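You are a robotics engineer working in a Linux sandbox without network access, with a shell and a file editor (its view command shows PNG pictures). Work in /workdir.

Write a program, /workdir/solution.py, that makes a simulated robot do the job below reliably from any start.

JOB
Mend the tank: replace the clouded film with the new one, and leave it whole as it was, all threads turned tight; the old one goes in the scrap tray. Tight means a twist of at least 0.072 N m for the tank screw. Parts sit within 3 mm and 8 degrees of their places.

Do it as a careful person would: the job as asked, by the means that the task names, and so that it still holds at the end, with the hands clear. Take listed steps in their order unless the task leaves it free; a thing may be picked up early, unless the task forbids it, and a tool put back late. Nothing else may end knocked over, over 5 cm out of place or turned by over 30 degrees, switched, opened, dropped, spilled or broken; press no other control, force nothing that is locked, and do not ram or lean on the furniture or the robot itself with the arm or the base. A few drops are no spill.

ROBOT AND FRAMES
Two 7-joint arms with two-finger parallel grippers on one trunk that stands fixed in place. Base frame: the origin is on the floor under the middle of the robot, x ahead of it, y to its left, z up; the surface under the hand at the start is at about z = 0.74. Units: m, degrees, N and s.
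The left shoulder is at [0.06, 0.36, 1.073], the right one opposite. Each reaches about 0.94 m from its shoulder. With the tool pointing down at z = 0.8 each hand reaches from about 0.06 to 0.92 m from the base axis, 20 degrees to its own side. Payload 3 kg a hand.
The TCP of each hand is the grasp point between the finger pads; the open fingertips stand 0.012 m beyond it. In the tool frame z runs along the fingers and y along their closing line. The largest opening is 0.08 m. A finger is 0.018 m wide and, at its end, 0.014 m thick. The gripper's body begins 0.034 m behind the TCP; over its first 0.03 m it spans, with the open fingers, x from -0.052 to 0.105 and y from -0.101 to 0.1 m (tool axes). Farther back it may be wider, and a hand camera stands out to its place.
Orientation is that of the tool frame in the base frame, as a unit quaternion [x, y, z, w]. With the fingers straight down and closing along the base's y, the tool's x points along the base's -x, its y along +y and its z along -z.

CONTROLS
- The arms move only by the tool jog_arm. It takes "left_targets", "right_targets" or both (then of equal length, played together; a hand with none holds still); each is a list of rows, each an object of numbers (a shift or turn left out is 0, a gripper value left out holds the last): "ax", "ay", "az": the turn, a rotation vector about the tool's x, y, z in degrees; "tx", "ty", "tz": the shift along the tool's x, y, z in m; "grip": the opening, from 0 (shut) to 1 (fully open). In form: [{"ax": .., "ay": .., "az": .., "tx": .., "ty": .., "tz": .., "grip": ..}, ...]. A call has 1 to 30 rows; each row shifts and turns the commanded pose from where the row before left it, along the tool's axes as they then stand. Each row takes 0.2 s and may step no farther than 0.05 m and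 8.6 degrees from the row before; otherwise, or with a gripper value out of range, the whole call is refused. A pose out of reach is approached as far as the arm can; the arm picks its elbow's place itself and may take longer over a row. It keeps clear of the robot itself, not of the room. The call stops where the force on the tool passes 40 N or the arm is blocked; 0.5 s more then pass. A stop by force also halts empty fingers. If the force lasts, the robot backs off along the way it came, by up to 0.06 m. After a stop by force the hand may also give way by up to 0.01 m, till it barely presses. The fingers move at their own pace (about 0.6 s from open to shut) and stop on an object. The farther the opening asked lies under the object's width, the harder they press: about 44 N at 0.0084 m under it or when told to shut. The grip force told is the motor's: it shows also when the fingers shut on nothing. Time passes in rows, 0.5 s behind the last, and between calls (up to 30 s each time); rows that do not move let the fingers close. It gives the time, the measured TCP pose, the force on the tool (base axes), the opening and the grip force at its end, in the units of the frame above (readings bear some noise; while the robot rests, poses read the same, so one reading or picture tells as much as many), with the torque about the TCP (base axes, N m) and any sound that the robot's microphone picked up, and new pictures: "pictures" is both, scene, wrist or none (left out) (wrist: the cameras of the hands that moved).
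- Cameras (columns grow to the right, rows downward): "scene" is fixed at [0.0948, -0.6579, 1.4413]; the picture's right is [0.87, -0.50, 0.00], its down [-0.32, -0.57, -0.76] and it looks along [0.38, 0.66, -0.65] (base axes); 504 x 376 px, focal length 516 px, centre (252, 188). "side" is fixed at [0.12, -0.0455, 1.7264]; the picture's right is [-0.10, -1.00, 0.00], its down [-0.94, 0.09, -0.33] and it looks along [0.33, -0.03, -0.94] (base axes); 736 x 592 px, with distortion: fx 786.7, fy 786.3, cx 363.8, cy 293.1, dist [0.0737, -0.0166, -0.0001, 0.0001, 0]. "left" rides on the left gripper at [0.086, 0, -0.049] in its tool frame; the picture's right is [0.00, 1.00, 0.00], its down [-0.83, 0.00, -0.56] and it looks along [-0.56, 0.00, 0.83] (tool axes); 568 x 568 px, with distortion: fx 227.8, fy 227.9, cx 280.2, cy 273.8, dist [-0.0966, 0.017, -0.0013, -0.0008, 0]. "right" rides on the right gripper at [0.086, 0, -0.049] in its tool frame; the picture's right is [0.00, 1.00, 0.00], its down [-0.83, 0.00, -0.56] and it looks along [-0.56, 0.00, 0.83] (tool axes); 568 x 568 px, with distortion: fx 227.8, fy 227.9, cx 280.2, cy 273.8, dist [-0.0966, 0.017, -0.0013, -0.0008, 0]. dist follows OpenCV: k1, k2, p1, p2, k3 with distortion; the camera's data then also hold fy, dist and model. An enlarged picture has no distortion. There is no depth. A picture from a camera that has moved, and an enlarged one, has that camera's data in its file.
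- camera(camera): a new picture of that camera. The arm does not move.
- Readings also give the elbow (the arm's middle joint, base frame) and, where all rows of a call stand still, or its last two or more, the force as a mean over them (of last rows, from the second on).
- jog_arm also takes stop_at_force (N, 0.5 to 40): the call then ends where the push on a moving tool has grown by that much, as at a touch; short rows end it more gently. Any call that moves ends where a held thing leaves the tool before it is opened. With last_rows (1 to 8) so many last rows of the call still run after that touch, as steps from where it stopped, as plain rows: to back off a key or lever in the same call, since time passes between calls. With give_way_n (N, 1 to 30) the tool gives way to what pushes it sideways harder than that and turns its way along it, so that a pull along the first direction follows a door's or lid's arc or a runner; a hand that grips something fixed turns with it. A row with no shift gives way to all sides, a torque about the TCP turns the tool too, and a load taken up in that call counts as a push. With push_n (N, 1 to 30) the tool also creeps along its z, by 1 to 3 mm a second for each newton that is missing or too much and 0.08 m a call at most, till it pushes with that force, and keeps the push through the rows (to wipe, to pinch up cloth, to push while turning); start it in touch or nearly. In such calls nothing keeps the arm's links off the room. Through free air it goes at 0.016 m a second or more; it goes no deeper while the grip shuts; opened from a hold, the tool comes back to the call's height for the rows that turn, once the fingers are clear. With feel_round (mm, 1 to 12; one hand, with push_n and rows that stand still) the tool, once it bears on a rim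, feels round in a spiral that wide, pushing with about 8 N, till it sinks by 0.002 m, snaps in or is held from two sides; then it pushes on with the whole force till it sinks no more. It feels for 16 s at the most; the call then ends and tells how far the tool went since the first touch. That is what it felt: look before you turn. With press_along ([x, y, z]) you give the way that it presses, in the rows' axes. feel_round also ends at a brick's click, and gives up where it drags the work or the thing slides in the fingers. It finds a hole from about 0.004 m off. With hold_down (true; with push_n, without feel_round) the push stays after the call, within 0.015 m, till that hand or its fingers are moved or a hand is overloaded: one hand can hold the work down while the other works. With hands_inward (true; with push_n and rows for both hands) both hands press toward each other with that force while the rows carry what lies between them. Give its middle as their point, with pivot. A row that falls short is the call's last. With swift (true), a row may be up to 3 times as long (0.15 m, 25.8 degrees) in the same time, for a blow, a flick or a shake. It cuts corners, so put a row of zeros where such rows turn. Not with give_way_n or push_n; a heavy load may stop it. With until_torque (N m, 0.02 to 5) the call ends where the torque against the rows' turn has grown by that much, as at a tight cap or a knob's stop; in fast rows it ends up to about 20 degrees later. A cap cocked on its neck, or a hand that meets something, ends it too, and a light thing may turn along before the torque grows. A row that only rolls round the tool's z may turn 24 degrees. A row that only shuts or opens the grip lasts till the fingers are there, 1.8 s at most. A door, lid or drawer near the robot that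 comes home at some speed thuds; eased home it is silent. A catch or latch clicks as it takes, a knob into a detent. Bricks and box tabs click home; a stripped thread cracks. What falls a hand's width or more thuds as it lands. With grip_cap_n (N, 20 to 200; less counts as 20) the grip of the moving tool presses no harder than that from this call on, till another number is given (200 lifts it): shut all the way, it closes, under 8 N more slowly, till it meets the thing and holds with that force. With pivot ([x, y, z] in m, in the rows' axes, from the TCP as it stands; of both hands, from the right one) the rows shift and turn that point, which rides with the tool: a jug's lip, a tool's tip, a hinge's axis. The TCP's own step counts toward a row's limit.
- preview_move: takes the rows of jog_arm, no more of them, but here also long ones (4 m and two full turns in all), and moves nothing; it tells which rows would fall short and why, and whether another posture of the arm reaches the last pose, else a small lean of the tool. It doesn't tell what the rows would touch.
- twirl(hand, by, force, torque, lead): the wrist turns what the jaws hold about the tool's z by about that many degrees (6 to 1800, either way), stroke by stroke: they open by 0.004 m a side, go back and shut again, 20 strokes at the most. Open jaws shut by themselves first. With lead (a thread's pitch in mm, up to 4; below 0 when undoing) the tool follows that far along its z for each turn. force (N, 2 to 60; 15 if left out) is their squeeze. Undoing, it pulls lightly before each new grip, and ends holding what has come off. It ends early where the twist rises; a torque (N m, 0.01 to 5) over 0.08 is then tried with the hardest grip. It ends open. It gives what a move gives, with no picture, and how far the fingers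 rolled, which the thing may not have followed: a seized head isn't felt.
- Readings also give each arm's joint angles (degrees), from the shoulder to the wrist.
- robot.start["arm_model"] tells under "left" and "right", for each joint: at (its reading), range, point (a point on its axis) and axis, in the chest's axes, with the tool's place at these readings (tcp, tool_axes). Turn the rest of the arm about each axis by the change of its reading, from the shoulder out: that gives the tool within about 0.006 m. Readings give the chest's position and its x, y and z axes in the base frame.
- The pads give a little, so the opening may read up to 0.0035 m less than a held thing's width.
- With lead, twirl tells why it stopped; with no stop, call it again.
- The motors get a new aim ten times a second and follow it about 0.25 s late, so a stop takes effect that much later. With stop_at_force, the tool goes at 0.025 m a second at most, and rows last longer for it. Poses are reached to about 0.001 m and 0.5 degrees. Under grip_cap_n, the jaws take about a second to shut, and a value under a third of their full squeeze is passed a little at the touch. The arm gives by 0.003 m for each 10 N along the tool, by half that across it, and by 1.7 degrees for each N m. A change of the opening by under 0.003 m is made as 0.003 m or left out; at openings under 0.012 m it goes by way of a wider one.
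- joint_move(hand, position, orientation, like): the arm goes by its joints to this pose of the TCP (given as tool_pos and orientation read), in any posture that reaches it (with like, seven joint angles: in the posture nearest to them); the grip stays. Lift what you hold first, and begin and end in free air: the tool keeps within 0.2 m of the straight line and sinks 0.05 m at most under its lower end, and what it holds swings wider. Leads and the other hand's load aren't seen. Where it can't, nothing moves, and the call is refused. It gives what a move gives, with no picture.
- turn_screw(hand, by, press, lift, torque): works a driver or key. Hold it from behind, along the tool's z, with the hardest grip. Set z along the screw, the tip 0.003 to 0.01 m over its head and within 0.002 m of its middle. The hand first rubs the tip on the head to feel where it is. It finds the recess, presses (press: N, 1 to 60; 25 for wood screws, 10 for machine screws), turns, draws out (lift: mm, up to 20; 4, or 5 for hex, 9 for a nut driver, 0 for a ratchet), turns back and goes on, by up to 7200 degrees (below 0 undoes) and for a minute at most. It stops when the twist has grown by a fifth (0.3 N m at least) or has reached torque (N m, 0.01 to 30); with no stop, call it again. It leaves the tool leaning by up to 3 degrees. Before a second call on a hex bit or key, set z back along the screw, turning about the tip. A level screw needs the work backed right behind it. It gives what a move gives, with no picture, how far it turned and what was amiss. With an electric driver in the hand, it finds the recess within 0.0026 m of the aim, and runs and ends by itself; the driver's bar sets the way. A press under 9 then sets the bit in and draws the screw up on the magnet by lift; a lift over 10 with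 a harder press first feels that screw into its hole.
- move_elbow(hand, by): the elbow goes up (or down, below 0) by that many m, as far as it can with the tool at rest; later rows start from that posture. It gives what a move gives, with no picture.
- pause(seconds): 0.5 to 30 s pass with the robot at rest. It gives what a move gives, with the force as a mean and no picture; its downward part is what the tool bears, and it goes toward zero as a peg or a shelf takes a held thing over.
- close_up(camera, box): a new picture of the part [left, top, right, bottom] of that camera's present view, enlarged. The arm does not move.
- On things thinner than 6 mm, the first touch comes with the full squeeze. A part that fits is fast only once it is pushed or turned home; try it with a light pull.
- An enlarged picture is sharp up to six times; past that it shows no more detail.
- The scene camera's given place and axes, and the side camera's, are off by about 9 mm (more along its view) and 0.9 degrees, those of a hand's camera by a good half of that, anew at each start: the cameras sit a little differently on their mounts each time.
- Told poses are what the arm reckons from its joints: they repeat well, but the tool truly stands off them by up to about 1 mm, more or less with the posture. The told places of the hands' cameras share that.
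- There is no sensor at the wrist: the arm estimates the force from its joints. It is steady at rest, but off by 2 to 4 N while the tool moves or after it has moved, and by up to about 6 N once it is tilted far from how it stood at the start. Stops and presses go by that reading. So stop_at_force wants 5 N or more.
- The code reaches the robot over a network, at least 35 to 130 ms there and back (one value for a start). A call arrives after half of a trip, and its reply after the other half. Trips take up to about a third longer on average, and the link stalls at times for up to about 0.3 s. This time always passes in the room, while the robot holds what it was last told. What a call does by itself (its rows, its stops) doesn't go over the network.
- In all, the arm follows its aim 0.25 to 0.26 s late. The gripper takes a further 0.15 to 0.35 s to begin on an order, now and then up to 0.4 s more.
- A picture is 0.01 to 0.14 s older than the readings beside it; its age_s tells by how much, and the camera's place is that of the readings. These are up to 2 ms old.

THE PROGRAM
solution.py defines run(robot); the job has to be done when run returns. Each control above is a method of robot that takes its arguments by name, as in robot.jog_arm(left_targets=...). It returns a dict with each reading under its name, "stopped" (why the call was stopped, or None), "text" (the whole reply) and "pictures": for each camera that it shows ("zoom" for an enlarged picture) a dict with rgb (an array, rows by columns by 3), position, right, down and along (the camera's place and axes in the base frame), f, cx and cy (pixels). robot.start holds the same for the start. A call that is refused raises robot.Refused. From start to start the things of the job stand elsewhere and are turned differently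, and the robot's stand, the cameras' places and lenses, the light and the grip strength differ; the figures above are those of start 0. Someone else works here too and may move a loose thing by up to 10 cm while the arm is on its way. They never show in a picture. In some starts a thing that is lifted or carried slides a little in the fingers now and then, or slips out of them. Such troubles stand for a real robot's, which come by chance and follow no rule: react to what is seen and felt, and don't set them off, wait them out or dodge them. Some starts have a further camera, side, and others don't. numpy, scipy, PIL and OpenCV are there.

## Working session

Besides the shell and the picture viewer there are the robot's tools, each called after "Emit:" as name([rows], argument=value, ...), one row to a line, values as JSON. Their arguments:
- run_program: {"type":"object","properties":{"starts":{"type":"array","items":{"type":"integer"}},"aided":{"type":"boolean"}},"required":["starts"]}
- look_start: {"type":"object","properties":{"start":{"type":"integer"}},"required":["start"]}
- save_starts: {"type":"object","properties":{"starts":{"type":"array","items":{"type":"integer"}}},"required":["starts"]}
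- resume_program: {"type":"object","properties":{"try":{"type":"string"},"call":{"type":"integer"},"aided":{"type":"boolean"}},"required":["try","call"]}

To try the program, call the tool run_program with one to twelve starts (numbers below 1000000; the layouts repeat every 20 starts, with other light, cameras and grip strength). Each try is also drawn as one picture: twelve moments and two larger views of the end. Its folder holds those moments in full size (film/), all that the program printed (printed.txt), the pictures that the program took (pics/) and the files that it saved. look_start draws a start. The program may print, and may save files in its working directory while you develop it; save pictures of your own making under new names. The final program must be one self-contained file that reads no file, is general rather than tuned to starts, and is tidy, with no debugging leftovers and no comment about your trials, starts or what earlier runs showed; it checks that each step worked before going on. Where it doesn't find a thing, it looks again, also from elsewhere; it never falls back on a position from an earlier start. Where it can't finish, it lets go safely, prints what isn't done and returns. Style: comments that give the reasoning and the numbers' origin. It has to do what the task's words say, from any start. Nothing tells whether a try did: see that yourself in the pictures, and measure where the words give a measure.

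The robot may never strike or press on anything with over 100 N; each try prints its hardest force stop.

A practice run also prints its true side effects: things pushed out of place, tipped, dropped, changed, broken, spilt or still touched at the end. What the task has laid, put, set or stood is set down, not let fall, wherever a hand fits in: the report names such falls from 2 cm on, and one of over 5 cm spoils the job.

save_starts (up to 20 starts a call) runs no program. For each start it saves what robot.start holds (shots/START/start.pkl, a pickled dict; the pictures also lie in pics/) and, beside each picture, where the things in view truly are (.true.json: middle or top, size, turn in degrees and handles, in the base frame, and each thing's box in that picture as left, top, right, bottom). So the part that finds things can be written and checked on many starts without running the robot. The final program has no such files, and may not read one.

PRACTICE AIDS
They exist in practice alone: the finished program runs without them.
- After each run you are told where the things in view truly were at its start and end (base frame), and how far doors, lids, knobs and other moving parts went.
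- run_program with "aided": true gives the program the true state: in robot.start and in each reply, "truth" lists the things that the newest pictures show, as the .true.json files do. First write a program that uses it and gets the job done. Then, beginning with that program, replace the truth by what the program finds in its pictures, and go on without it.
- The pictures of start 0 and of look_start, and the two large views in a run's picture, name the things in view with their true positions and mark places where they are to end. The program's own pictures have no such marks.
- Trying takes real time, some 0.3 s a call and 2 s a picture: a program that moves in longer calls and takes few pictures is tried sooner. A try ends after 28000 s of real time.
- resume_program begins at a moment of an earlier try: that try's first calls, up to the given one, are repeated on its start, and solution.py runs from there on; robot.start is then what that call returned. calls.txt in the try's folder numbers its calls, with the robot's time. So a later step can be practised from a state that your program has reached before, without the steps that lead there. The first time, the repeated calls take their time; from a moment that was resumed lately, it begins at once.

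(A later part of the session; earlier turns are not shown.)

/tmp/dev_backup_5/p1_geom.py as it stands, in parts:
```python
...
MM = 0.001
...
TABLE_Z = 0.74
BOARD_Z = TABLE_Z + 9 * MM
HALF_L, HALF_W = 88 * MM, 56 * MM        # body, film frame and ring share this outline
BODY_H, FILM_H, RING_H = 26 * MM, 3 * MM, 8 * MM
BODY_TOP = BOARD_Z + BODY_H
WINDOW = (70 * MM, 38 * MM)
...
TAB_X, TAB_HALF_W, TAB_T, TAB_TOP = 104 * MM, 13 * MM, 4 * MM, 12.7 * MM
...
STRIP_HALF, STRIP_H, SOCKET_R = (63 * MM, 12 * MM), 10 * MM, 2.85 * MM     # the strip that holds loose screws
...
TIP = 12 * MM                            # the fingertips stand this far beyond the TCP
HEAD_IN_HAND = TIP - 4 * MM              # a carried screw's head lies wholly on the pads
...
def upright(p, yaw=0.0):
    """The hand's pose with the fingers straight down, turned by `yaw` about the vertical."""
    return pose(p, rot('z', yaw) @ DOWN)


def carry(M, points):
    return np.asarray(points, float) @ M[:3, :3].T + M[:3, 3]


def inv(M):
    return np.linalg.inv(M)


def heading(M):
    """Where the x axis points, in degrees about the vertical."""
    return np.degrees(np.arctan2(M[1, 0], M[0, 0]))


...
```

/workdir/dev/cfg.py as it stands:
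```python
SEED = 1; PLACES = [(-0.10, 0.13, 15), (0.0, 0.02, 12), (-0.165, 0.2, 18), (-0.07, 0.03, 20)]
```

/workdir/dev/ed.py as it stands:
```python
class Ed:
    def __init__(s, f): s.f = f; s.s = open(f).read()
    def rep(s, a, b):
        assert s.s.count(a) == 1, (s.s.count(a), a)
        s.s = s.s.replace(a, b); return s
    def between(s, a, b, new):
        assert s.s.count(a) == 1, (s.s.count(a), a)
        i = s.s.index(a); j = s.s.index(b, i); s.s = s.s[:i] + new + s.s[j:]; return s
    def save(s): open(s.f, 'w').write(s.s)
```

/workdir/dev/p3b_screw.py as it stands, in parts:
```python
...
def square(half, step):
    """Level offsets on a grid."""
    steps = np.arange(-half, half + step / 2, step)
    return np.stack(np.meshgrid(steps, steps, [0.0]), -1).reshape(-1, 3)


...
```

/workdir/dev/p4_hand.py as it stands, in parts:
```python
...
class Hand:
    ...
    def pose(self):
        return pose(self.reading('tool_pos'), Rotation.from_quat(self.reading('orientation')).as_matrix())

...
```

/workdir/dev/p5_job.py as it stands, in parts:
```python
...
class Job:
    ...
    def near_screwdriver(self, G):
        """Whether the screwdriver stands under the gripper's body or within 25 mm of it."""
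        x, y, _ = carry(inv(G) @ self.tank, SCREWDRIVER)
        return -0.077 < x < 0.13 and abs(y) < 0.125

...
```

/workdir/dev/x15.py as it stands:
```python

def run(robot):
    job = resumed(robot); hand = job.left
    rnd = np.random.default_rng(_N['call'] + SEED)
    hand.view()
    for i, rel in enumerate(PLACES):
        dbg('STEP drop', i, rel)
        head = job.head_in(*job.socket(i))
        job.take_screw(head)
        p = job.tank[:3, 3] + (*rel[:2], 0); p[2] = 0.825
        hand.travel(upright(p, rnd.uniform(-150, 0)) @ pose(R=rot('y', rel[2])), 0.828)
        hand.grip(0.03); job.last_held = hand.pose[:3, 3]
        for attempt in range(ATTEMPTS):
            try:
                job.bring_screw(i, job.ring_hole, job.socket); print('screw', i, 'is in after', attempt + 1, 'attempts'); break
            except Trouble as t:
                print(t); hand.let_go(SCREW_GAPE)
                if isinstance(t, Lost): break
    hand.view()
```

```bash
cd /workdir; ./R 034_start30 | head -90
```

```text
[316 614] truth [([0.345,0.39,0.758],-143.0,0),([0.346,0.288,0.758],-140.0,0),([0.345,0.322,0.758],-47.0,0),([0.346,0.358,0.758],-135.0,0),]
[316 614] STEP drop 0 (-0.1, 0.13, 15)
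[331 633] truth [([0.436,0.255,0.752],-109.0,81)]
[351 663] MEASURED 2 [443.66 252.37 754.48] [-0.94 0.3 -0.14] miss 0.09 length 16.8
[359 679] truth [([0.482,0.182,0.806],-171.0,81)]
[359 679] SCREW score 0.34 held [2.13 -0.08 8.5 0.46 82.49 -0.41]
[362 689] l 23 at [385.5 138.6 764.4] yaw 30 open 8.1/20 J7 8.2  changed by asked
[364 692] PRINT a screw lies badly in the fingers
[369 698] truth [([0.378,0.135,0.752],-62.0,81)]
[386 722] MEASURED 2 [385.02 137.85 754.17] [-0.85 -0.5 -0.16] miss 0.02 length 17.2
[394 738] truth [([0.485,0.167,0.808],7.0,83)]
[394 738] SCREW score 0.41 held [1.14 -0.02 7.21 1.4 -83.62 1.25]
[399 752] truth [([0.484,0.174,0.8],-7.0,6)]
[399 752] SCREW score 0.59 held [-0.98 -0.06 8.86 -0.16 6.06 0.01]
[402 756] truth [([0.484,0.174,0.794],-7.0,0)]
[402 756] SCREW score 0.61 held [-0.8 -0.08 8.74 -0.23 5.89 0.01]
[407 761] truth [([0.484,0.175,0.784],-3.0,0)]
[407 761] PRINT screw 0 is in after 2 attempts
[407 761] STEP drop 1 (0.0, 0.02, 12)
[422 781] truth [([0.346,0.322,0.758],-47.0,0),([0.561,0.125,0.78],-135.0,81)]
[439 803] MEASURED 2 [556.52 129.78 781.77] [0.67 -0.73 -0.16] miss 0.04 length 17.1
[442 809] l 8 at [557.1 129.8 798.4] yaw -47 open 18.2/0 J7 -67.8  changed by asked
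[446 817] l 8 at [561.1 123.5 798.3] yaw 42 open 28.2/0 J7 21.8  changed by asked
[450 826] l 8 at [561.2 123.7 798.4] yaw -137 open 28.2/0 J7 -155.3  changed by asked
[454 834] l 8 at [552.4 133.7 798.1] yaw -47 open 18.1/0 J7 -68.2  changed by asked
[458 841] l 8 at [557.6 119.5 798.4] yaw 42 open 28.2/0 J7 22.6  changed by asked
[463 851] l 8 at [566.8 128. 798.3] yaw -137 open 28.2/0 J7 -155.2  changed by asked
[467 859] l 8 at [560.3 125.6 798.4] yaw -48 open 18.2/0 J7 -67.0  changed by asked
[471 867] l 8 at [566.1 128.3 798.3] yaw 42 open 28.2/0 J7 21.7  changed by asked
[475 876] l 8 at [556.5 119.5 798.2] yaw -137 open 28.1/0 J7 -154.0  changed by asked
[476 877] PRINT the fingers find no room around a screw
[498 905] MEASURED 2 [556.61 129.66 781.32] [0.67 -0.73 -0.15] miss 0.00 length 17.1
[501 912] l 8 at [556.8 129.5 798.1] yaw -47 open 17.5/0 J7 -67.5  changed by asked
[505 920] l 8 at [562.2 124.4 798.3] yaw 42 open 27.6/0 J7 21.9  changed by asked
[509 929] l 8 at [561.9 124.5 798.2] yaw -138 open 27.6/0 J7 -154.6  changed by asked
[513 936] l 8 at [552.7 134.7 798.3] yaw -48 open 17.5/0 J7 -68.2  changed by asked
[517 944] l 8 at [557.3 119.3 798.5] yaw 42 open 27.6/0 J7 22.7  changed by asked
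[521 953] l 8 at [566.7 128.1 798.3] yaw -137 open 27.6/0 J7 -154.3  changed by asked
[525 961] l 8 at [560.7 125.6 798.1] yaw -47 open 17.5/0 J7 -66.7  changed by asked
[529 968] l 8 at [565.5 127.9 798.1] yaw 42 open 27.6/0 J7 22.0  changed by asked
[533 978] l 8 at [557.7 119.9 798.3] yaw -137 open 27.6/0 J7 -152.8  changed by asked
[534 979] PRINT the fingers find no room around a screw
[556 1006] MEASURED 2 [556.76 129.64 781.61] [0.67 -0.73 -0.16] miss 0.11 length 17.2
[559 1013] l 8 at [557. 130. 798.2] yaw -48 open 17.7/0 J7 -67.1  changed by asked
[563 1021] l 8 at [561.3 123.9 798.2] yaw 43 open 27.7/0 J7 22.6  changed by asked
[567 1030] l 8 at [561. 123.5 798.3] yaw -137 open 27.7/0 J7 -152.3  changed by asked
[571 1037] l 8 at [553.2 134.7 798.3] yaw -48 open 17.7/0 J7 -67.4  changed by asked
[575 1045] l 8 at [557.3 119.2 798.1] yaw 43 open 27.7/0 J7 23.2  changed by asked
[579 1054] l 8 at [566. 127.6 798.2] yaw -137 open 27.7/0 J7 -152.6  changed by asked
[583 1062] l 8 at [561.3 125.7 798.3] yaw -48 open 17.7/0 J7 -65.9  changed by asked
[587 1069] l 8 at [565.8 127.5 798.1] yaw 42 open 27.7/0 J7 22.2  changed by asked
[591 1079] l 8 at [557.9 120.3 798.2] yaw -137 open 27.7/0 J7 -150.9  changed by asked
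[593 1080] PRINT the fingers find no room around a screw
[598 1086] truth [([0.562,0.125,0.78],-135.0,81)]
[615 1108] MEASURED 2 [556.69 129.84 781.74] [0.67 -0.73 -0.16] miss 0.09 length 17.2
[618 1115] l 8 at [556.7 129.7 797.9] yaw -48 open 17.5/0 J7 -66.2  changed by asked
[622 1122] l 8 at [562.1 123.4 798.3] yaw 43 open 27.6/0 J7 22.8  changed by asked
[626 1132] l 8 at [561.9 124. 798.4] yaw -138 open 27.6/0 J7 -150.5  changed by asked
[630 1139] l 8 at [552.8 134.7 798.2] yaw -47 open 17.5/0 J7 -66.2  changed by asked
[634 1147] l 8 at [557. 120. 798.3] yaw 43 open 27.6/0 J7 23.7  changed by asked
[638 1156] l 8 at [565.6 128. 798.2] yaw -137 open 27.6/0 J7 -150.8  changed by asked
[642 1164] l 8 at [560.5 125.4 798.3] yaw -48 open 17.5/0 J7 -65.0  changed by asked
[646 1172] l 8 at [566.4 128.8 798.3] yaw 43 open 27.6/0 J7 22.9  changed by asked
[650 1181] l 8 at [557.7 119.3 798.2] yaw -138 open 27.6/0 J7 -149.5  changed by asked
[651 1182] PRINT the fingers find no room around a screw
[673 1209] MEASURED 2 [556.58 129.68 781.58] [0.67 -0.73 -0.16] miss 0.03 length 17.2
[676 1216] l 8 at [557. 130.2 798.4] yaw -47 open 18.2/0 J7 -65.0  changed by asked
[680 1224] l 8 at [561.8 123.9 798.1] yaw 43 open 28.2/0 J7 23.0  changed by asked
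[684 1233] l 8 at [561.6 123.5 798.4] yaw -137 open 28.2/0 J7 -148.8  changed by asked
[688 1240] l 8 at [552.5 135.1 798.3] yaw -47 open 18.2/0 J7 -65.2  changed by asked
[692 1248] l 8 at [557.8 119.6 798.3] yaw 42 open 28.2/0 J7 23.3  changed by asked
[697 1258] l 8 at [566.2 127.5 798.1] yaw -138 open 28.1/0 J7 -148.6  changed by asked
[701 1266] l 8 at [561.2 126.2 798.3] yaw -48 open 18.2/0 J7 -63.4  changed by asked
[705 1274] l 8 at [565.9 127.4 798.2] yaw 43 open 28.2/0 J7 23.6  changed by asked
[709 1283] l 8 at [557.5 120.3 798.2] yaw -138 open 28.2/0 J7 -146.8  changed by asked
[710 1284] PRINT the fingers find no room around a screw
[732 1311] MEASURED 2 [556.63 129.83 781.65] [0.67 -0.73 -0.15] miss 0.06 length 17.2
[735 1318] l 8 at [556.2 129.9 798.5] yaw -47 open 17.5/0 J7 -64.7  changed by asked
[739 1326] l 8 at [562.5 123.8 798.2] yaw 42 open 27.6/0 J7 23.5  changed by asked
[743 1335] l 8 at [562.4 123.9 798.4] yaw -137 open 27.6/0 J7 -147.6  changed by asked
[747 1342] l 8 at [552.1 134.4 798.3] yaw -47 open 17.5/0 J7 -64.7  changed by asked
[751 1350] l 8 at [557.9 120. 798.3] yaw 42 open 27.6/0 J7 24.1  changed by asked
[755 1359] l 8 at [565.8 127.6 798.2] yaw -137 open 27.6/0 J7 -147.2  changed by asked
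[759 1367] l 8 at [560.6 125.5 798.3] yaw -48 open 17.5/0 J7 -63.0  changed by asked
[763 1374] l 8 at [565.8 128.1 798.2] yaw 42 open 27.6/0 J7 23.0  changed by asked
[767 1384] l 8 at [557.3 120.4 798.5] yaw -137 open 27.6/0 J7 -145.7  changed by asked
[768 1384] PRINT the fingers find no room around a screw
[770 1386] STEP drop 2 (-0.165, 0.2, 18)
[786 1406] truth [([0.365,0.317,0.752],-9.0,80)]
[809 1447] MEASURED 2 [364.77 309.01 754.96] [-0.03 0.99 -0.14] miss 0.05 length 16.9
```

```bash
cd /workdir; ./R 034_start30 809 | head -50; python - <<'EOF'
import sys; sys.path.insert(0, 'dev')
from ed import Ed
e = Ed('dev/p5_job.py')
e.between("    def screw_grips(", "    def take_fallen_screw", '''    def highest(self, points):
        """The height of the tallest known thing at these points."""
        def within(M, half):
            return (np.abs(carry(inv(M), points)[:, :2]) < half).all(1)
        outline = within(self.tank, (HALF_L, HALF_W))
        tops = [(BODY_TOP + FILM_H, outline),
                (BODY_TOP + FILM_H + TAB_TOP, within(self.tank, (TAB_X + TAB_T, TAB_HALF_W)) & ~outline),
                (self.ring[2, 3], within(self.ring, (HALF_L, HALF_W)) & ~within(self.ring, WINDOW))]
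        if self.strip is not None:
            tops.append((BOARD_Z + STRIP_H, within(self.strip, STRIP_HALF)))
        return max([TABLE_Z] + [z for z, there in tops if there.any()])

    def screw_grips(self, head, axis):
        """Ways to grip a fallen screw with the fingers down, best first: the hand's poses and the gapes.

        A lying screw can be fed only if it is held by the head and points away from the camera.  The other
        grips serve to move it; those square to the board fit along any wall, whichever way the screw lies."""
        way = np.degrees(np.arctan2(axis[1], axis[0]))
        middle = np.array([*(head + 7.6 * MM * axis)[:2], head[2]])
        if axis[2] < -0.9:
            choices, point, gape = [], head, 18 * MM
        else:
            choices, point, gape = [(head, way, 0, 18 * MM), (head, way + 180, 0, 18 * MM)], middle, 28 * MM
        choices += [(point, heading(self.tank) - turn, shift * MM, gape) for shift in (0, 6, -6) for turn in (180, 90)]
        for point, yaw, shift, gape in choices:
            G = upright(point, yaw) @ pose((shift, 0, -HEAD_IN_HAND - 0.5 * MM))
            fingertips = carry(G, square(1, 0.25) * (9.5 * MM, gape / 2 + 14.5 * MM, 0) + (0, 0, TIP))
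            if -190 < self.left.yaw(G) < 45 and self.highest(fingertips) < head[2] - MM and not self.near_screwdriver(G):
                yield G, gape

''')
e.save()
EOF
echo "SEED = 1; PLACES = [(0.0, 0.02, 12), (0.025, -0.02, 14), (-0.075, 0.0, -15), (-0.16, 0.24, 20)]" > dev/cfg.py
./build.sh dev/state.py dev/cfg.py dev/x15.py
```

```text
[809 1447] MEASURED 2 [364.77 309.01 754.96] [-0.03 0.99 -0.14] miss 0.05 length 16.9
[812 1455] l 15 at [365.1 308.9 771.3] yaw -88 open 18.5/0 J7 -138.2  changed by asked
[816 1466] l 16 at [363.6 316.3 771.3] yaw -178 open 28.3/0 J7 -123.3  changed by asked
[820 1477] l 15 at [364.5 316.3 771.3] yaw 2 open 28.3/0 J7 -49.8  passed its limit at 40 N 
[824 1486] l 15 at [364.6 315. 771.4] yaw -88 open 18.5/0 J7 -135.6  changed by asked
[833 1513] l 23 at [383.9 139.2 763.6] yaw 30 open 17.9/20 J7 8.1  changed by asked
[835 1516] PRINT a screw is no longer held by its head
[840 1523] truth [([0.39,0.142,0.752],-158.0,80)]
[857 1544] MEASURED 2 [386.16 148.08 754.23] [0.51 -0.84 -0.17] miss 0.08 length 17.3
[865 1561] truth [([0.58,0.167,0.806],-180.0,81)]
[865 1561] SCREW score 0.42 held [1.32 -0.02 8.25 0.3 -82.27 0.26]
[870 1575] truth [([0.579,0.174,0.8],145.0,0)]
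[870 1575] SCREW score 0.65 held [0.55 -0.01 8.32 -0.05 -0.7 -0.]
[873 1578] truth [([0.579,0.173,0.792],145.0,1)]
[873 1578] SCREW score 0.59 held [-0.65 -0.08 9.01 -0.06 -1.93 -0.]
[880 1588] truth [([0.485,0.175,0.784],-3.0,0),([0.347,0.288,0.758],-140.0,0),([0.579,0.175,0.784],146.0,0),([0.562,0.125,0.78],-136.0,81),]
[880 1588] PRINT screw 2 is in after 2 attempts
[880 1588] STEP drop 3 (-0.07, 0.03, 20)
[895 1608] truth [([0.446,0.127,0.752],-120.0,80)]
[912 1637] MEASURED 2 [452.39 121.61 754.78] [-0.76 0.62 -0.17] miss 0.14 length 17.2
[920 1654] truth [([0.484,0.076,0.805],-161.0,82)]
[920 1654] SCREW score 0.37 held [-1.7 0.1 7.67 0.45 84.65 -0.41]
[923 1664] l 23 at [385.4 138.6 763.5] yaw 30 open 8.1/20 J7 8.4  changed by asked
[925 1666] PRINT a screw lies badly in the fingers
[930 1672] truth [([0.383,0.138,0.752],-50.0,80)]
[947 1696] MEASURED 2 [389.92 140.82 753.75] [-0.85 -0.5 -0.18] miss 0.07 length 17.4
[955 1712] truth [([0.487,0.066,0.808],19.0,81)]
[955 1712] SCREW score 0.42 held [1.11 -0.06 6.93 0.58 -81.96 0.5]
[960 1726] truth [([0.485,0.074,0.801],55.0,5),([0.563,0.125,0.78],-136.0,81)]
[960 1726] SCREW score 0.63 held [1.01 -0.03 7.83 0.29 -5.15 0.01]
[963 1730] truth [([0.486,0.073,0.792],55.0,1)]
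[963 1730] SCREW score 0.57 held [0.42 -0.05 8.16 0.06 -5.51 0.]
[968 1736] truth [([0.485,0.174,0.784],-3.0,0),([0.485,0.074,0.784],-44.0,0),([0.579,0.174,0.784],147.0,0),([0.563,0.124,0.78],-136.0,81),]
[968 1736] PRINT screw 3 is in after 2 attempts
```

```bash
cd /workdir && ls && ls dev runs | head -100 && cat build.sh && wc -l dev/p*.py dev/dbg.py && cat dev/cfg.py dev/x15.py
```

```text
L
R
S
T
__pycache__
build.sh
dev
mont.py
pics
runs
shots
solution.py
start0
tools_sum.py
v
dev:
base.py
cfg.py
dbg.py
e1.py
e2.py
e3.py
e4.py
e5.py
e6.py
e7.py
e8.py
e9.py
ed.py
mkstate.py
mounts.pkl
off.py
p1_geom.py
p2_fit.py
p3_find.py
p3b_screw.py
p4_hand.py
p5_job.py
state.py
t1.py
t10.py
t11.py
t12.py
t13.py
t14.py
t15.py
t16.py
t17.py
t18.py
t19.py
t2.py
t20.py
t21.py
t3.py
t4.py
t5.py
t6.py
t7.py
t8.py
t9.py
x1.py
x10.py
x11.py
x12.py
x13.py
x14.py
x15.py
x2.py
x3.py
x4.py
x5.py
x6.py
x7.py
x8.py
x9.py
xlib.py

runs:
002_start0
003_start0
004_start0
005_start0
006_start0
007_start0
008_start0
008_start1
008_start2
008_start3
008_start8
008_start9
009_start0
010_start0
011_start0
011_start4
011_start7
011_start9
012_start0
013_start0
014_start0
015_start12
015_start2
015_start9
016_start20
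016_start21
016_start22
016_start23
016_start24
016_start25
016_start26
016_start27
016_start28
016_start29
016_start30
016_start31
017_start20
#!/bin/bash
# dev build: with logging
cd /workdir; cat dev/p1_geom.py dev/dbg.py dev/p2_fit.py dev/p3_find.py dev/p3b_screw.py <(echo; echo) dev/p4_hand.py dev/p5_job.py "$@" > solution.py; python -m py_compile solution.py
  113 dev/p1_geom.py
  282 dev/p2_fit.py
  124 dev/p3_find.py
  191 dev/p3b_screw.py
  166 dev/p4_hand.py
  726 dev/p5_job.py
   81 dev/dbg.py
 1683 total
SEED = 1; PLACES = [(0.0, 0.02, 12), (0.025, -0.02, 14), (-0.075, 0.0, -15), (-0.16, 0.24, 20)]

def run(robot):
    job = resumed(robot); hand = job.left
    rnd = np.random.default_rng(_N['call'] + SEED)
    hand.view()
    for i, rel in enumerate(PLACES):
        dbg('STEP drop', i, rel)
        head = job.head_in(*job.socket(i))
        job.take_screw(head)
        p = job.tank[:3, 3] + (*rel[:2], 0); p[2] = 0.825
        hand.travel(upright(p, rnd.uniform(-150, 0)) @ pose(R=rot('y', rel[2])), 0.828)
        hand.grip(0.03); job.last_held = hand.pose[:3, 3]
        for attempt in range(ATTEMPTS):
            try:
                job.bring_screw(i, job.ring_hole, job.socket); print('screw', i, 'is in after', attempt + 1, 'attempts'); break
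            except Trouble as t:
                print(t); hand.let_go(SCREW_GAPE)
                if isinstance(t, Lost): break
    hand.view()
```

```bash
cd /workdir && cat dev/p1_geom.py dev/dbg.py dev/p2_fit.py
```

```text
from itertools import combinations

import cv2
import numpy as np
from scipy.ndimage import gaussian_filter1d
from scipy.optimize import least_squares
from scipy.spatial.transform import Rotation

MM = 0.001

# ---------------------------------------------------------------------------
# Sizes.  Parts were measured in close-ups; the hand's come from its data sheet.
# A part's frame has its origin in the middle of its top face, x along its long
# side and z up.  Poses are 4 x 4 matrices in the base frame.
# ---------------------------------------------------------------------------
TABLE_Z = 0.74
BOARD_Z = TABLE_Z + 9 * MM
HALF_L, HALF_W = 88 * MM, 56 * MM        # body, film frame and ring share this outline
BODY_H, FILM_H, RING_H = 26 * MM, 3 * MM, 8 * MM
BODY_TOP = BOARD_Z + BODY_H
WINDOW = (70 * MM, 38 * MM)
SCREW_XY = [(50 * MM, 47 * MM), (-50 * MM, -47 * MM), (50 * MM, -47 * MM), (-50 * MM, 47 * MM)]  # crosswise
PIN_XY = [(79 * MM, 0.0), (-79 * MM, 0.0)]
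HOLE_R, PIN_H = 3.1 * MM, 14 * MM     # pins and screws are 5 mm thick, which leaves 0.6 mm of play
HEAD_D, HEAD_H, PITCH = 8.5 * MM, 4 * MM, 0.8 * MM
SCREW_TIP = 17.3 * MM                    # from the middle of a screw's head to its tip
THREAD = 3.4 * MM                        # a screw rises this far before it comes free
TAB_X, TAB_HALF_W, TAB_T, TAB_TOP = 104 * MM, 13 * MM, 4 * MM, 12.7 * MM
TRAY_HALF, TRAY_H, TRAY_FLOOR = (117.5 * MM, 75 * MM), 22 * MM, 4 * MM
STRIP_HALF, STRIP_H, SOCKET_R = (63 * MM, 12 * MM), 10 * MM, 2.85 * MM     # the strip that holds loose screws
SOCKET_XY = [(x * MM, 0.0) for x in (51, 17, -17, -51)]
TIP = 12 * MM                            # the fingertips stand this far beyond the TCP
HEAD_IN_HAND = TIP - 4 * MM              # a carried screw's head lies wholly on the pads
DOWN = np.diag([-1.0, 1.0, -1.0])        # fingers down, closing along the base's y


def pose(p=(0, 0, 0), R=None):
    M = np.eye(4)
    M[:3, 3] = p
    if R is not None:
        M[:3, :3] = R
    return M


def rot(axis, degrees):
    return Rotation.from_euler(axis, degrees, degrees=True).as_matrix()


def nudge(v):
    """The pose of a shift v[:3] (m) and a rotation vector v[3:] (rad)."""
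    return pose(v[:3], Rotation.from_rotvec(v[3:]).as_matrix())


def raised(M, dz):
    return pose((0, 0, dz)) @ M


def upright(p, yaw=0.0):
    """The hand's pose with the fingers straight down, turned by `yaw` about the vertical."""
    return pose(p, rot('z', yaw) @ DOWN)


def carry(M, points):
    return np.asarray(points, float) @ M[:3, :3].T + M[:3, 3]


def inv(M):
    return np.linalg.inv(M)


def heading(M):
    """Where the x axis points, in degrees about the vertical."""
    return np.degrees(np.arctan2(M[1, 0], M[0, 0]))


def tilt(M):
    return np.degrees(np.arccos(np.clip(abs(M[2, 2]), 0, 1)))


def level(M):
    return pose(M[:3, 3], rot('z', heading(M)))


def wrap(degrees, period=360):
    return (degrees + period / 2) % period - period / 2


def angle_between(A, B):
    return np.degrees(Rotation.from_matrix(A[:3, :3].T @ B[:3, :3]).magnitude())


def corners(half_x=HALF_L, half_y=HALF_W, z=0.0):
    return np.array([[half_x, half_y, z], [-half_x, half_y, z], [-half_x, -half_y, z], [half_x, -half_y, z]])


def gap(A, B):
    """How far the corners of a frame-shaped part move between two poses."""
    return np.linalg.norm(carry(A, corners()) - carry(B, corners()), axis=1).max()


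HALF_TURN = pose(R=rot('z', 180))        # every part looks and fits the same after it


def facing(M, like):
    """M or M after half a turn, whichever is nearer to `like`."""
    return M if M[:3, 0] @ like[:3, 0] >= 0 else M @ HALF_TURN


# The hand camera in the tool frame, as the data sheet gives it (columns: right, down, along).
CAMERA = pose((0.086, 0, -0.049), np.array([[0, -0.828, -0.5607], [1, 0, 0], [0, -0.5607, 0.828]]))
CAMERA[:3, :3] = Rotation.from_matrix(CAMERA[:3, :3]).as_matrix()


import pickle, builtins
np.set_printoptions(precision=2, suppress=True, linewidth=250)
_LOG = open('log.txt', 'w'); _N = {'pic': 0, 'call': 0, 't': 0.0, 'truth': None}
def dbg(*a):
    _LOG.write('[%d %.0f] ' % (_N['call'], _N['t']) + ' '.join(str(x) for x in a) + '\n'); _LOG.flush()
def vec(M): return np.r_[M[:3, 3] * 1000, Rotation.from_matrix(M[:3, :3]).as_rotvec(degrees=True)]
def dbg_move(h, rows, options):
    r = h.reply; P = h.pose
    err = np.r_[(P[:3, 3] - h.aim[:3, 3]) * 1000, Rotation.from_matrix(P[:3, :3] @ h.aim[:3, :3].T).as_rotvec(degrees=True)]
    ex = {k: v for k, v in r.items() if not k.startswith(('left', 'right', 'chest')) and k not in ('text', 'pictures', 'truth', 'time_s') and v is not None}
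    dbg('  ', h.side[0], len(rows), options or '', 'at', P[:3, 3] * 1000, 'yaw %.0f' % h.yaw(P), 'err', err, 'F', h.reading('wrist_force'), 'M', h.reading('moment'), 'open %.1f/%.0f' % (h.opening * 1000, h.reading('grasp_force')), 'J7', h.reading('joint angles')[6], str(ex)[:200] if ex else '')
def dbg_pic(h, reply):
    _N['pic'] += 1
    tr = reply.get('truth')
    if tr is not None:
        tr = tr['things'] if isinstance(tr, dict) else tr
        L = [(t['name'][:7], t['centre'], t['yaw'], t['tilt']) for t in tr if 'centre' in t and t['name'] in ('film', 'clouded film', 'blue clamp ring', 'tank screw', 'resin tank body', 'stubby screwdriver')]
        _N['raw'] = tr
        for x in L:
            if x[0] == 'stubby ':
                if x[2] != _N.get('driver'): dbg('DRIVER', x[1:])
                _N['driver'] = x[2]
        L = [x for x in L if x not in (_N['truth'] or []) and x[0] != 'stubby ']; _N['truth'] = [(t['name'][:7], t['centre'], t['yaw'], t['tilt']) for t in tr if 'tilt' in t and 'centre' in t]
        if L: dbg('      truth', str(L).replace(' ', '').replace("'", ''))
def dbg_fit(view, part, M, found, share):
    model = part.edges; model.name = part.name.replace(' ', '_')
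    dbg('    fit', model.name, 'share %.2f' % share, 'pose', found[:3, 3] * 1000, 'head %.2f tilt %.2f' % (heading(found), tilt(found)), 'moved', vec(inv(M) @ found), dbg_paint(view, found))
    im = np.ascontiguousarray(view.rgb[:, :, ::-1].astype(np.uint8))
    rows = np.array(model.rows); P = carry(found, rows[:, :3])
    sight = carry(inv(found), view.eye[:3, 3]) - rows[:, :3]
    f1, f2 = (sight * rows[:, 6:9]).sum(1) > 0, (sight * rows[:, 9:12]).sum(1) > 0
    use = ((f1 != f2) if model.hue else (f1 | f2)) & view.shows(P)
    for u in view.project(P[use]): cv2.circle(im, tuple(int(n) for n in np.round(u * 16)), 12, (0, 255, 255), -1, cv2.LINE_AA, 4)
    cv2.imwrite('fit_%03d_%s.jpg' % (_N['call'], model.name), im)
    _FITS.append(dict(index=_N['pic'] - 1, call=_N['call'], model=model.name, M=M, found=found, share=share, mount=view.mount, opening=view.opening)); pickle.dump(_FITS, open('fits.pkl', 'wb'))
_FITS = []
class Counted:
    def __init__(s, robot): s._r = robot
    def __getattr__(s, k):
        f = getattr(s._r, k)
        if k in ('start', 'Refused'): return f
        def g(**kw):
            out = f(**kw); _N['call'] += 1; _N['t'] = out.get('time_s', _N['t']); return out
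        return g
def print(*a):
    dbg('PRINT', *a); builtins.print(*a)


def save(job, tag='state'):
    d = {k: v for k, v in vars(job).items() if k not in ('left', 'right', 'robot')}
    pickle.dump(dict(d, mounts=(job.left.mount, job.right.mount), aims=(job.left.aim, job.right.aim), call=_N['call']), open(tag + '.pkl', 'wb'))



def dbg_paint(view, M):
    P = carry(M, [(x * MM, y * MM, 0) for x in range(-70, 71, 10) for y in (-47, 47) if abs(x) != 50] + [(x * MM, y * MM, 0) for x in (-79, 79) for y in range(-45, 46, 10) if abs(y) > 10])
    P = P[view.shows(P)]
    if not len(P): return ''
    c = view.colours(view.project(P)[None])[0]
    return 'paint v %.0f pic %.0f blue %.2f' % (np.median(c.max(-1)), np.median(view.rgb.max(-1)), np.median(blueness(c)))


def screw_overlay(v, head, axis):
    im = np.ascontiguousarray(v.rgb[:, :, ::-1].astype(np.uint8))
    depth, radius, angle, rim, end, weight = SCREW_OUTLINE.T
    sight = unit(v.eye[:3, 3] - head); side = unit(np.cross(axis, sight)); front = np.cross(side, axis)
    pts = head + np.column_stack([depth, radius * np.cos(angle), radius * np.sin(angle)]) @ np.stack([axis, front, side])
    shown = ((end == 0) | (end * (axis @ sight) < -0.1)) & (weight > 0)
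    for u in v.project(pts[shown]): cv2.circle(im, tuple(int(n) for n in np.round(u * 16)), 14, (0, 255, 255), -1, cv2.LINE_AA, 4)
    return im
def dbg_screw(view, head, axis, score, held=None, mouth=None):
    if mouth is not None: dbg('    HOLE score %.2f' % score, 'off', (head - mouth) * 1000, 'axis', axis)
    else: dbg('    SCREW score %.2f' % score, 'head', head * 1000, 'axis', axis, '' if held is None else 'held %s' % vec(held))
    cv2.imwrite('fit_%03d_screw.jpg' % _N['call'], screw_overlay(view, head, axis))
_SHOTS = []
def keep(v, tag, **kw):
    tr = [t for t in _N.get('raw', []) if t['name'] == 'tank screw']
    _SHOTS.append(dict(index=_N['pic'] - 1, call=_N['call'], tag=tag, mount=v.mount, opening=v.opening, truth=tr, **kw)); pickle.dump(_SHOTS, open('shots.pkl', 'wb'))
def dbg_free(view, head, axis, score, shine):
    dbg('    FREE score %.2f shine %.2f' % (score, shine), 'head', head * 1000, 'axis', axis)
    if shine > 0.5: cv2.imwrite('fit_%03d_free.jpg' % _N['call'], screw_overlay(view, head, axis))
# ---------------------------------------------------------------------------
# Pictures, and fitting a part's edges to them
# ---------------------------------------------------------------------------
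class View:
    """A picture from a hand camera; `mount` corrects the camera's told pose."""

    def __init__(self, picture, mount=None, opening=0.08):
        self.rgb = np.asarray(picture['rgb'], np.float32)
        axes = np.column_stack([picture[k] for k in ('right', 'down', 'along')])
        self.told = pose(picture['position'], Rotation.from_matrix(axes).as_matrix())
        self.tool = self.told @ inv(CAMERA)
        self.mount = np.eye(4) if mount is None else mount
        self.opening = opening
        self.focal = np.array([picture['f'], picture.get('fy', picture['f'])], float)
        self.centre = np.array([picture['cx'], picture['cy']], float)
        self.dist = picture.get('dist')

    @property
    def eye(self):
        return self.told @ self.mount

    def project(self, points):
        q = carry(inv(self.eye), points)
        x, y = (q[..., i] / np.maximum(q[..., 2], 1e-3) for i in (0, 1))
        if self.dist is not None:
            k1, k2, p1, p2, k3 = self.dist
            r2 = np.minimum(x * x + y * y, 4.0)
            g = 1 + r2 * (k1 + r2 * (k2 + r2 * k3))
            x, y = (x * g + 2 * p1 * x * y + p2 * (r2 + 2 * x * x),
                    y * g + p1 * (r2 + 2 * y * y) + 2 * p2 * x * y)
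        return np.stack([x, y], -1) * self.focal + self.centre

    def shows(self, points, margin=3):
        """Which points lie in the picture and are not hidden by the hand itself."""
        u = self.project(points)
        size = np.array(self.rgb.shape[1::-1])
        seen = ((u > margin) & (u < size - 1 - margin)).all(-1)
        eye = carry(inv(self.tool), self.eye[:3, 3])
        ray = carry(inv(self.tool), points) - eye
        seen &= ray[..., 2] > -0.35 * ray[..., 0]          # the gripper's body hides flatter rays
        ray = np.where(np.abs(ray) < 1e-9, 1e-9, ray)
        for side in (-1, 1):                               # each finger as two boxes: pad and shank
            for z0, z1, y0, y1 in ((-0.012, TIP + MM, -MM, 0.016), (-0.04, -0.008, 0.002, 0.03)):
                a = (np.array([-0.011, side * (self.opening / 2 + y0), z0]) - eye) / ray
                b = (np.array([0.011, side * (self.opening / 2 + y1), z1]) - eye) / ray
                enter, leave = np.minimum(a, b).max(-1), np.maximum(a, b).min(-1)
                seen &= (enter > leave) | (enter > 1)
        return seen

    def colours(self, pixels):
        u = np.asarray(pixels, np.float32)
        return cv2.remap(self.rgb, u[..., 0], u[..., 1], cv2.INTER_LINEAR, borderMode=cv2.BORDER_REPLICATE)


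def blueness(rgb):
    """Logarithms of channel ratios hardly change between light and shade."""
    r, g, b = np.moveaxis(np.log(rgb + 8), -1, 0)
    return np.minimum(b - r, 2.5 * (b - g))


def greenness(rgb):
    r, g, b = np.moveaxis(np.log(rgb + 8), -1, 0)
    return np.minimum(g - r, g - b)


def redness(rgb):
    r, g, b = np.moveaxis(np.log(rgb + 8), -1, 0)
    return r - g - np.maximum(g - b, 0)


def orangeness(rgb):
    r, g, b = np.moveaxis(np.log(rgb + 8), -1, 0)
    return np.minimum(r - g, 2 * (g - b))


def darkness(rgb):
    return -np.log(rgb.max(-1) + 8)


class Edges:
    """Points along a part's edges, each with its direction and the normals of its two faces.

    With a `hue`, only the outline counts, and only where that hue lies on its inner side."""

    def __init__(self, name, hue=None):
        self.name, self.hue = name, hue
        self.rows = []

    def line(self, a, b, face1, face2, weight=1.0, keep=None):
        a, b = np.array(a, float), np.array(b, float)
        length = np.linalg.norm(b - a)
        count = max(2, int(length / (2.5 * MM)))
        for s in np.linspace(1.5 * MM, length - 1.5 * MM, count) / length:
            p = a + s * (b - a)
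            if keep is None or keep(p):
                self.rows.append([*p, *(b - a) / length, *face1, *face2, weight])

    def rectangle(self, half, z, up=1, inward=False, keep=None):
        c = corners(*half, z)
        for i, out in enumerate(([0, 1, 0], [-1, 0, 0], [0, -1, 0], [1, 0, 0])):
            self.line(c[i], c[(i + 1) % 4], (0, 0, up), np.array(out) * (-1 if inward else 1), keep=keep)

    def circle(self, xy, radius, z, inward=False, weight=1.0):
        for a in np.linspace(0, 2 * np.pi, 12, endpoint=False):
            out = np.array([np.cos(a), np.sin(a), 0])
            self.rows.append([*(np.array([*xy, z]) + radius * out), -out[1], out[0], 0,
                              0, 0, 1, *(-out if inward else out), weight])


def ring_outline():
    """The blue ring against its background: safe from far off, but a millimetre rough."""
    model = Edges('ring', blueness)
    for z, up in ((0, 1), (1 * MM - RING_H, -1)):          # the shaded foot of its sides shows no blue
        model.rectangle((HALF_L, HALF_W), z, up)
        model.rectangle(WINDOW, z, up, inward=True)
    return model


def frame_edges():
    """The top face of the ring or the body.  Its edges are crisp even in the hand's shadow."""
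    model = Edges('frame')
    bevel = 0.15 * MM
    model.rectangle((HALF_L - bevel, HALF_W - bevel), 0)
    model.rectangle(np.add(WINDOW, bevel), 0, inward=True)
    return model


def tray_outline():
    model = Edges('tray', redness)

    def straight(p):
        return (np.abs(p[:2]) < np.subtract(TRAY_HALF, 15 * MM)).any()
    for z, up in ((0, 1), (-TRAY_H, -1)):
        model.rectangle(TRAY_HALF, z, up, keep=straight)
    return model


def strip_edges():
    model = Edges('strip')
    model.rectangle(STRIP_HALF, 0)
    for xy in SOCKET_XY:                                   # screws may hide these
        model.circle(xy, SOCKET_R, 0, inward=True, weight=0.5)
    return model


def film_edges():
    model = Edges('film')

    def beside_tab(p):
        return abs(p[1]) > TAB_HALF_W + 4 * MM
    model.rectangle((HALF_L, HALF_W), 0, keep=beside_tab)
    model.rectangle(WINDOW, 0, inward=True)
    for xy in SCREW_XY + PIN_XY:
        model.circle(xy, HOLE_R, 0, inward=True)
    for end in (-1, 1):                                    # the top of each tab
        for out in (-1, 1):
            x = end * TAB_X + out * TAB_T / 2
            model.line((x, -TAB_HALF_W, TAB_TOP), (x, TAB_HALF_W, TAB_TOP), (0, 0, 1), (out, 0, 0))
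            model.line((end * (HALF_L + 2 * MM), out * TAB_HALF_W, 0), (end * (TAB_X - 2 * MM), out * TAB_HALF_W, 0),
                       (0, 0, 1), (0, out, 0))
    return model


def edge_profiles(view, model, M, reach):
    """Edge strength across each visible model point, out to `reach` (m) on both sides.

    Returns the strengths, their spacing in pixels, how each point's offset changes with
    a nudge of the pose, the points' weights and their pixels per metre."""
    rows = np.array(model.rows)
    local, along, face1, face2, weight = rows[:, :3], rows[:, 3:6], rows[:, 6:9], rows[:, 9:12], rows[:, 12]
    sight = carry(inv(M), view.eye[:3, 3]) - local
    front1, front2 = (sight * face1).sum(1) > 0, (sight * face2).sum(1) > 0
    use = (front1 != front2) if model.hue else (front1 | front2)
    use &= view.shows(carry(M, local))
    if use.sum() < 25:
        return None
    local, along, outward, weight = local[use], along[use], (face1 + face2)[use], weight[use]
    u = view.project(carry(M, local))
    step = 1e-5

    def slope(shift):
        return (view.project(carry(M, local + step * shift)) - u) / step
    tangent = slope(along)
    scale = np.linalg.norm(tangent, axis=1)
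    tangent /= scale[:, None]
    normal = tangent[:, ::-1] * [1, -1]
    normal *= np.sign((slope(outward) * normal).sum(1) + 1e-12)[:, None]
    moves = list(np.eye(3)) + [np.cross(axis, local) for axis in np.eye(3)]
    jacobian = np.column_stack([(slope(m) * normal).sum(1) for m in moves])
    spacing = np.maximum(0.5, reach * scale / 40)
    offsets = np.arange(-48, 49)[None, :, None] * spacing[:, None, None]
    line = u[:, None] + offsets * normal[:, None]
    rgb = np.mean([view.colours(line + (k * 0.4 * MM * scale[:, None] * tangent)[:, None]) for k in range(-2, 3)], 0)
    # The square root evens out the contrast in light and shade; colour counts double,
    # since a grey frame can be as bright as the wood under it.
    root = np.sqrt(rgb + 4)
    grey = root.mean(-1, keepdims=True)
    strength = np.linalg.norm(gaussian_filter1d(grey + 2 * (root - grey), 1.8, axis=1, order=1), axis=-1)
    if model.hue:
        hue = gaussian_filter1d(model.hue(rgb), 1.5, axis=1)
        strength *= np.clip((np.roll(hue, 5, 1) - np.roll(hue, -5, 1)) / 0.25, 0, 1)
    strength = strength[:, 8:-8]
    strength /= strength.max(1, keepdims=True) * 0.5 + strength + 0.06
    return strength, spacing, jacobian, weight, scale


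def peaks_of(strength, spacing):
    """The four strongest edges of each profile: offsets in pixels, and strengths."""
    left, mid, right = strength[:, :-2], strength[:, 1:-1], strength[:, 2:]
    height = np.where((mid > left) & (mid >= right) & (mid > 0.2), mid, 0)
    best = np.argsort(-height, 1)[:, :4]
    left, mid, right, height = (np.take_along_axis(a, best, 1) for a in (left, mid, right, height))
    place = best + 1 - strength.shape[1] // 2 + np.clip(0.5 * (right - left) / (2 * mid - left - right + 1e-9), -1, 1)
    return place * spacing[:, None], height


def fit_edges(view, model, M, reach, prior):
    """The pose near M that best lays the model's edges on edges in the picture.

    `prior` says how far off M may be, along and about its axes (m, rad).
    Returns the pose and the share of the visible points that lie on an edge."""
    random = np.random.default_rng(0)
    share = 0.0
    for search in (reach, max(reach / 3, 1.5 * MM), 1.2 * MM):
        profiles = edge_profiles(view, model, M, search)
        if profiles is None:
            return M, 0.0
        strength, spacing, jacobian, weight, scale = profiles
        place, height = peaks_of(strength, spacing)
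        J = jacobian * prior
        width = np.maximum(np.maximum(0.8, spacing * 1.2), 0.2 * MM * scale)

        def match(steps, widen):
            miss = (place[None] - (steps @ J.T)[:, :, None]) / (widen * width[None, :, None])
            return height[None] * np.exp(-0.5 * miss ** 2)

        def merit(steps, widen):
            return match(steps, widen).max(2) @ weight - 0.5 * (steps ** 2).sum(1)

        def polish(step):
            for widen in (2.5, 2, 1.5, 1.5, 1, 1, 1):
                m = match(step[None], widen)[0]
                target = np.take_along_axis(place, m.argmax(1)[:, None], 1)[:, 0]
                w = m.max(1) * weight / width ** 2
                step = np.linalg.solve(J.T @ (J * w[:, None]) + np.eye(6), J.T @ (w * target))
            return step
        # Shadows and the faces' lower edges run beside the true ones, so poses are first
        # drawn from random picks of edge points, and only the best few are polished.
        steps = np.zeros((1, 6))
        if search > 1.2 * MM:
            pick = random.integers(len(J), size=(1500, 7))
            which = (height[pick] ** 2 * random.random((1500, 7, 4)) ** 2).argmax(2)
            A = J[pick] * (height[pick, which] > 0)[..., None] / width[pick][..., None]
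            b = place[pick, which] / width[pick]
            At = A.transpose(0, 2, 1)
            drawn = np.linalg.solve(At @ A + np.eye(6), At @ b[..., None])[..., 0]
            steps = np.vstack([steps, drawn[np.argsort(-merit(drawn, 2))[:12]]])
        steps = np.array([polish(s) for s in steps])
        step = steps[merit(steps, 1).argmax()]
        share = float(np.average(match(step[None], 1)[0].max(1) > 0.2, weights=weight))
        M = M @ nudge(step * prior)
    return M, share


def solve_mount(views, ring_poses):
    """The camera's true mount and the ring's pose, from fits made in several hand poses.

    Each fit gives the ring as seen from the camera; the right mount makes them all agree."""
    seen = [inv(v.eye) @ M for v, M in zip(views, ring_poses)]

    def misses(x):
        mount, ring = nudge(x[:6]), ring_poses[0] @ nudge(x[6:])
        apart = [carry(v.told @ mount @ s, corners()) - carry(ring, corners()) for v, s in zip(views, seen)]
        # The mount is off by about 6 mm and 0.5 degrees, told poses by some 0.3 mm, and the
        # ring lies about as high as the table makes it.
        return np.r_[np.ravel(apart) / (0.3 * MM), x[:3] / (6 * MM), x[3:6] / np.radians(0.7),
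                     (ring[2, 3] - BODY_TOP - FILM_H - RING_H) / (4 * MM)]
    result = least_squares(misses, np.zeros(12), x_scale=0.01, loss='soft_l1', f_scale=2.0)
    spread = np.sqrt(np.mean(result.fun[:-7] ** 2)) * 0.3 * MM
    return nudge(result.x[:6]), ring_poses[0] @ nudge(result.x[6:]), spread
```

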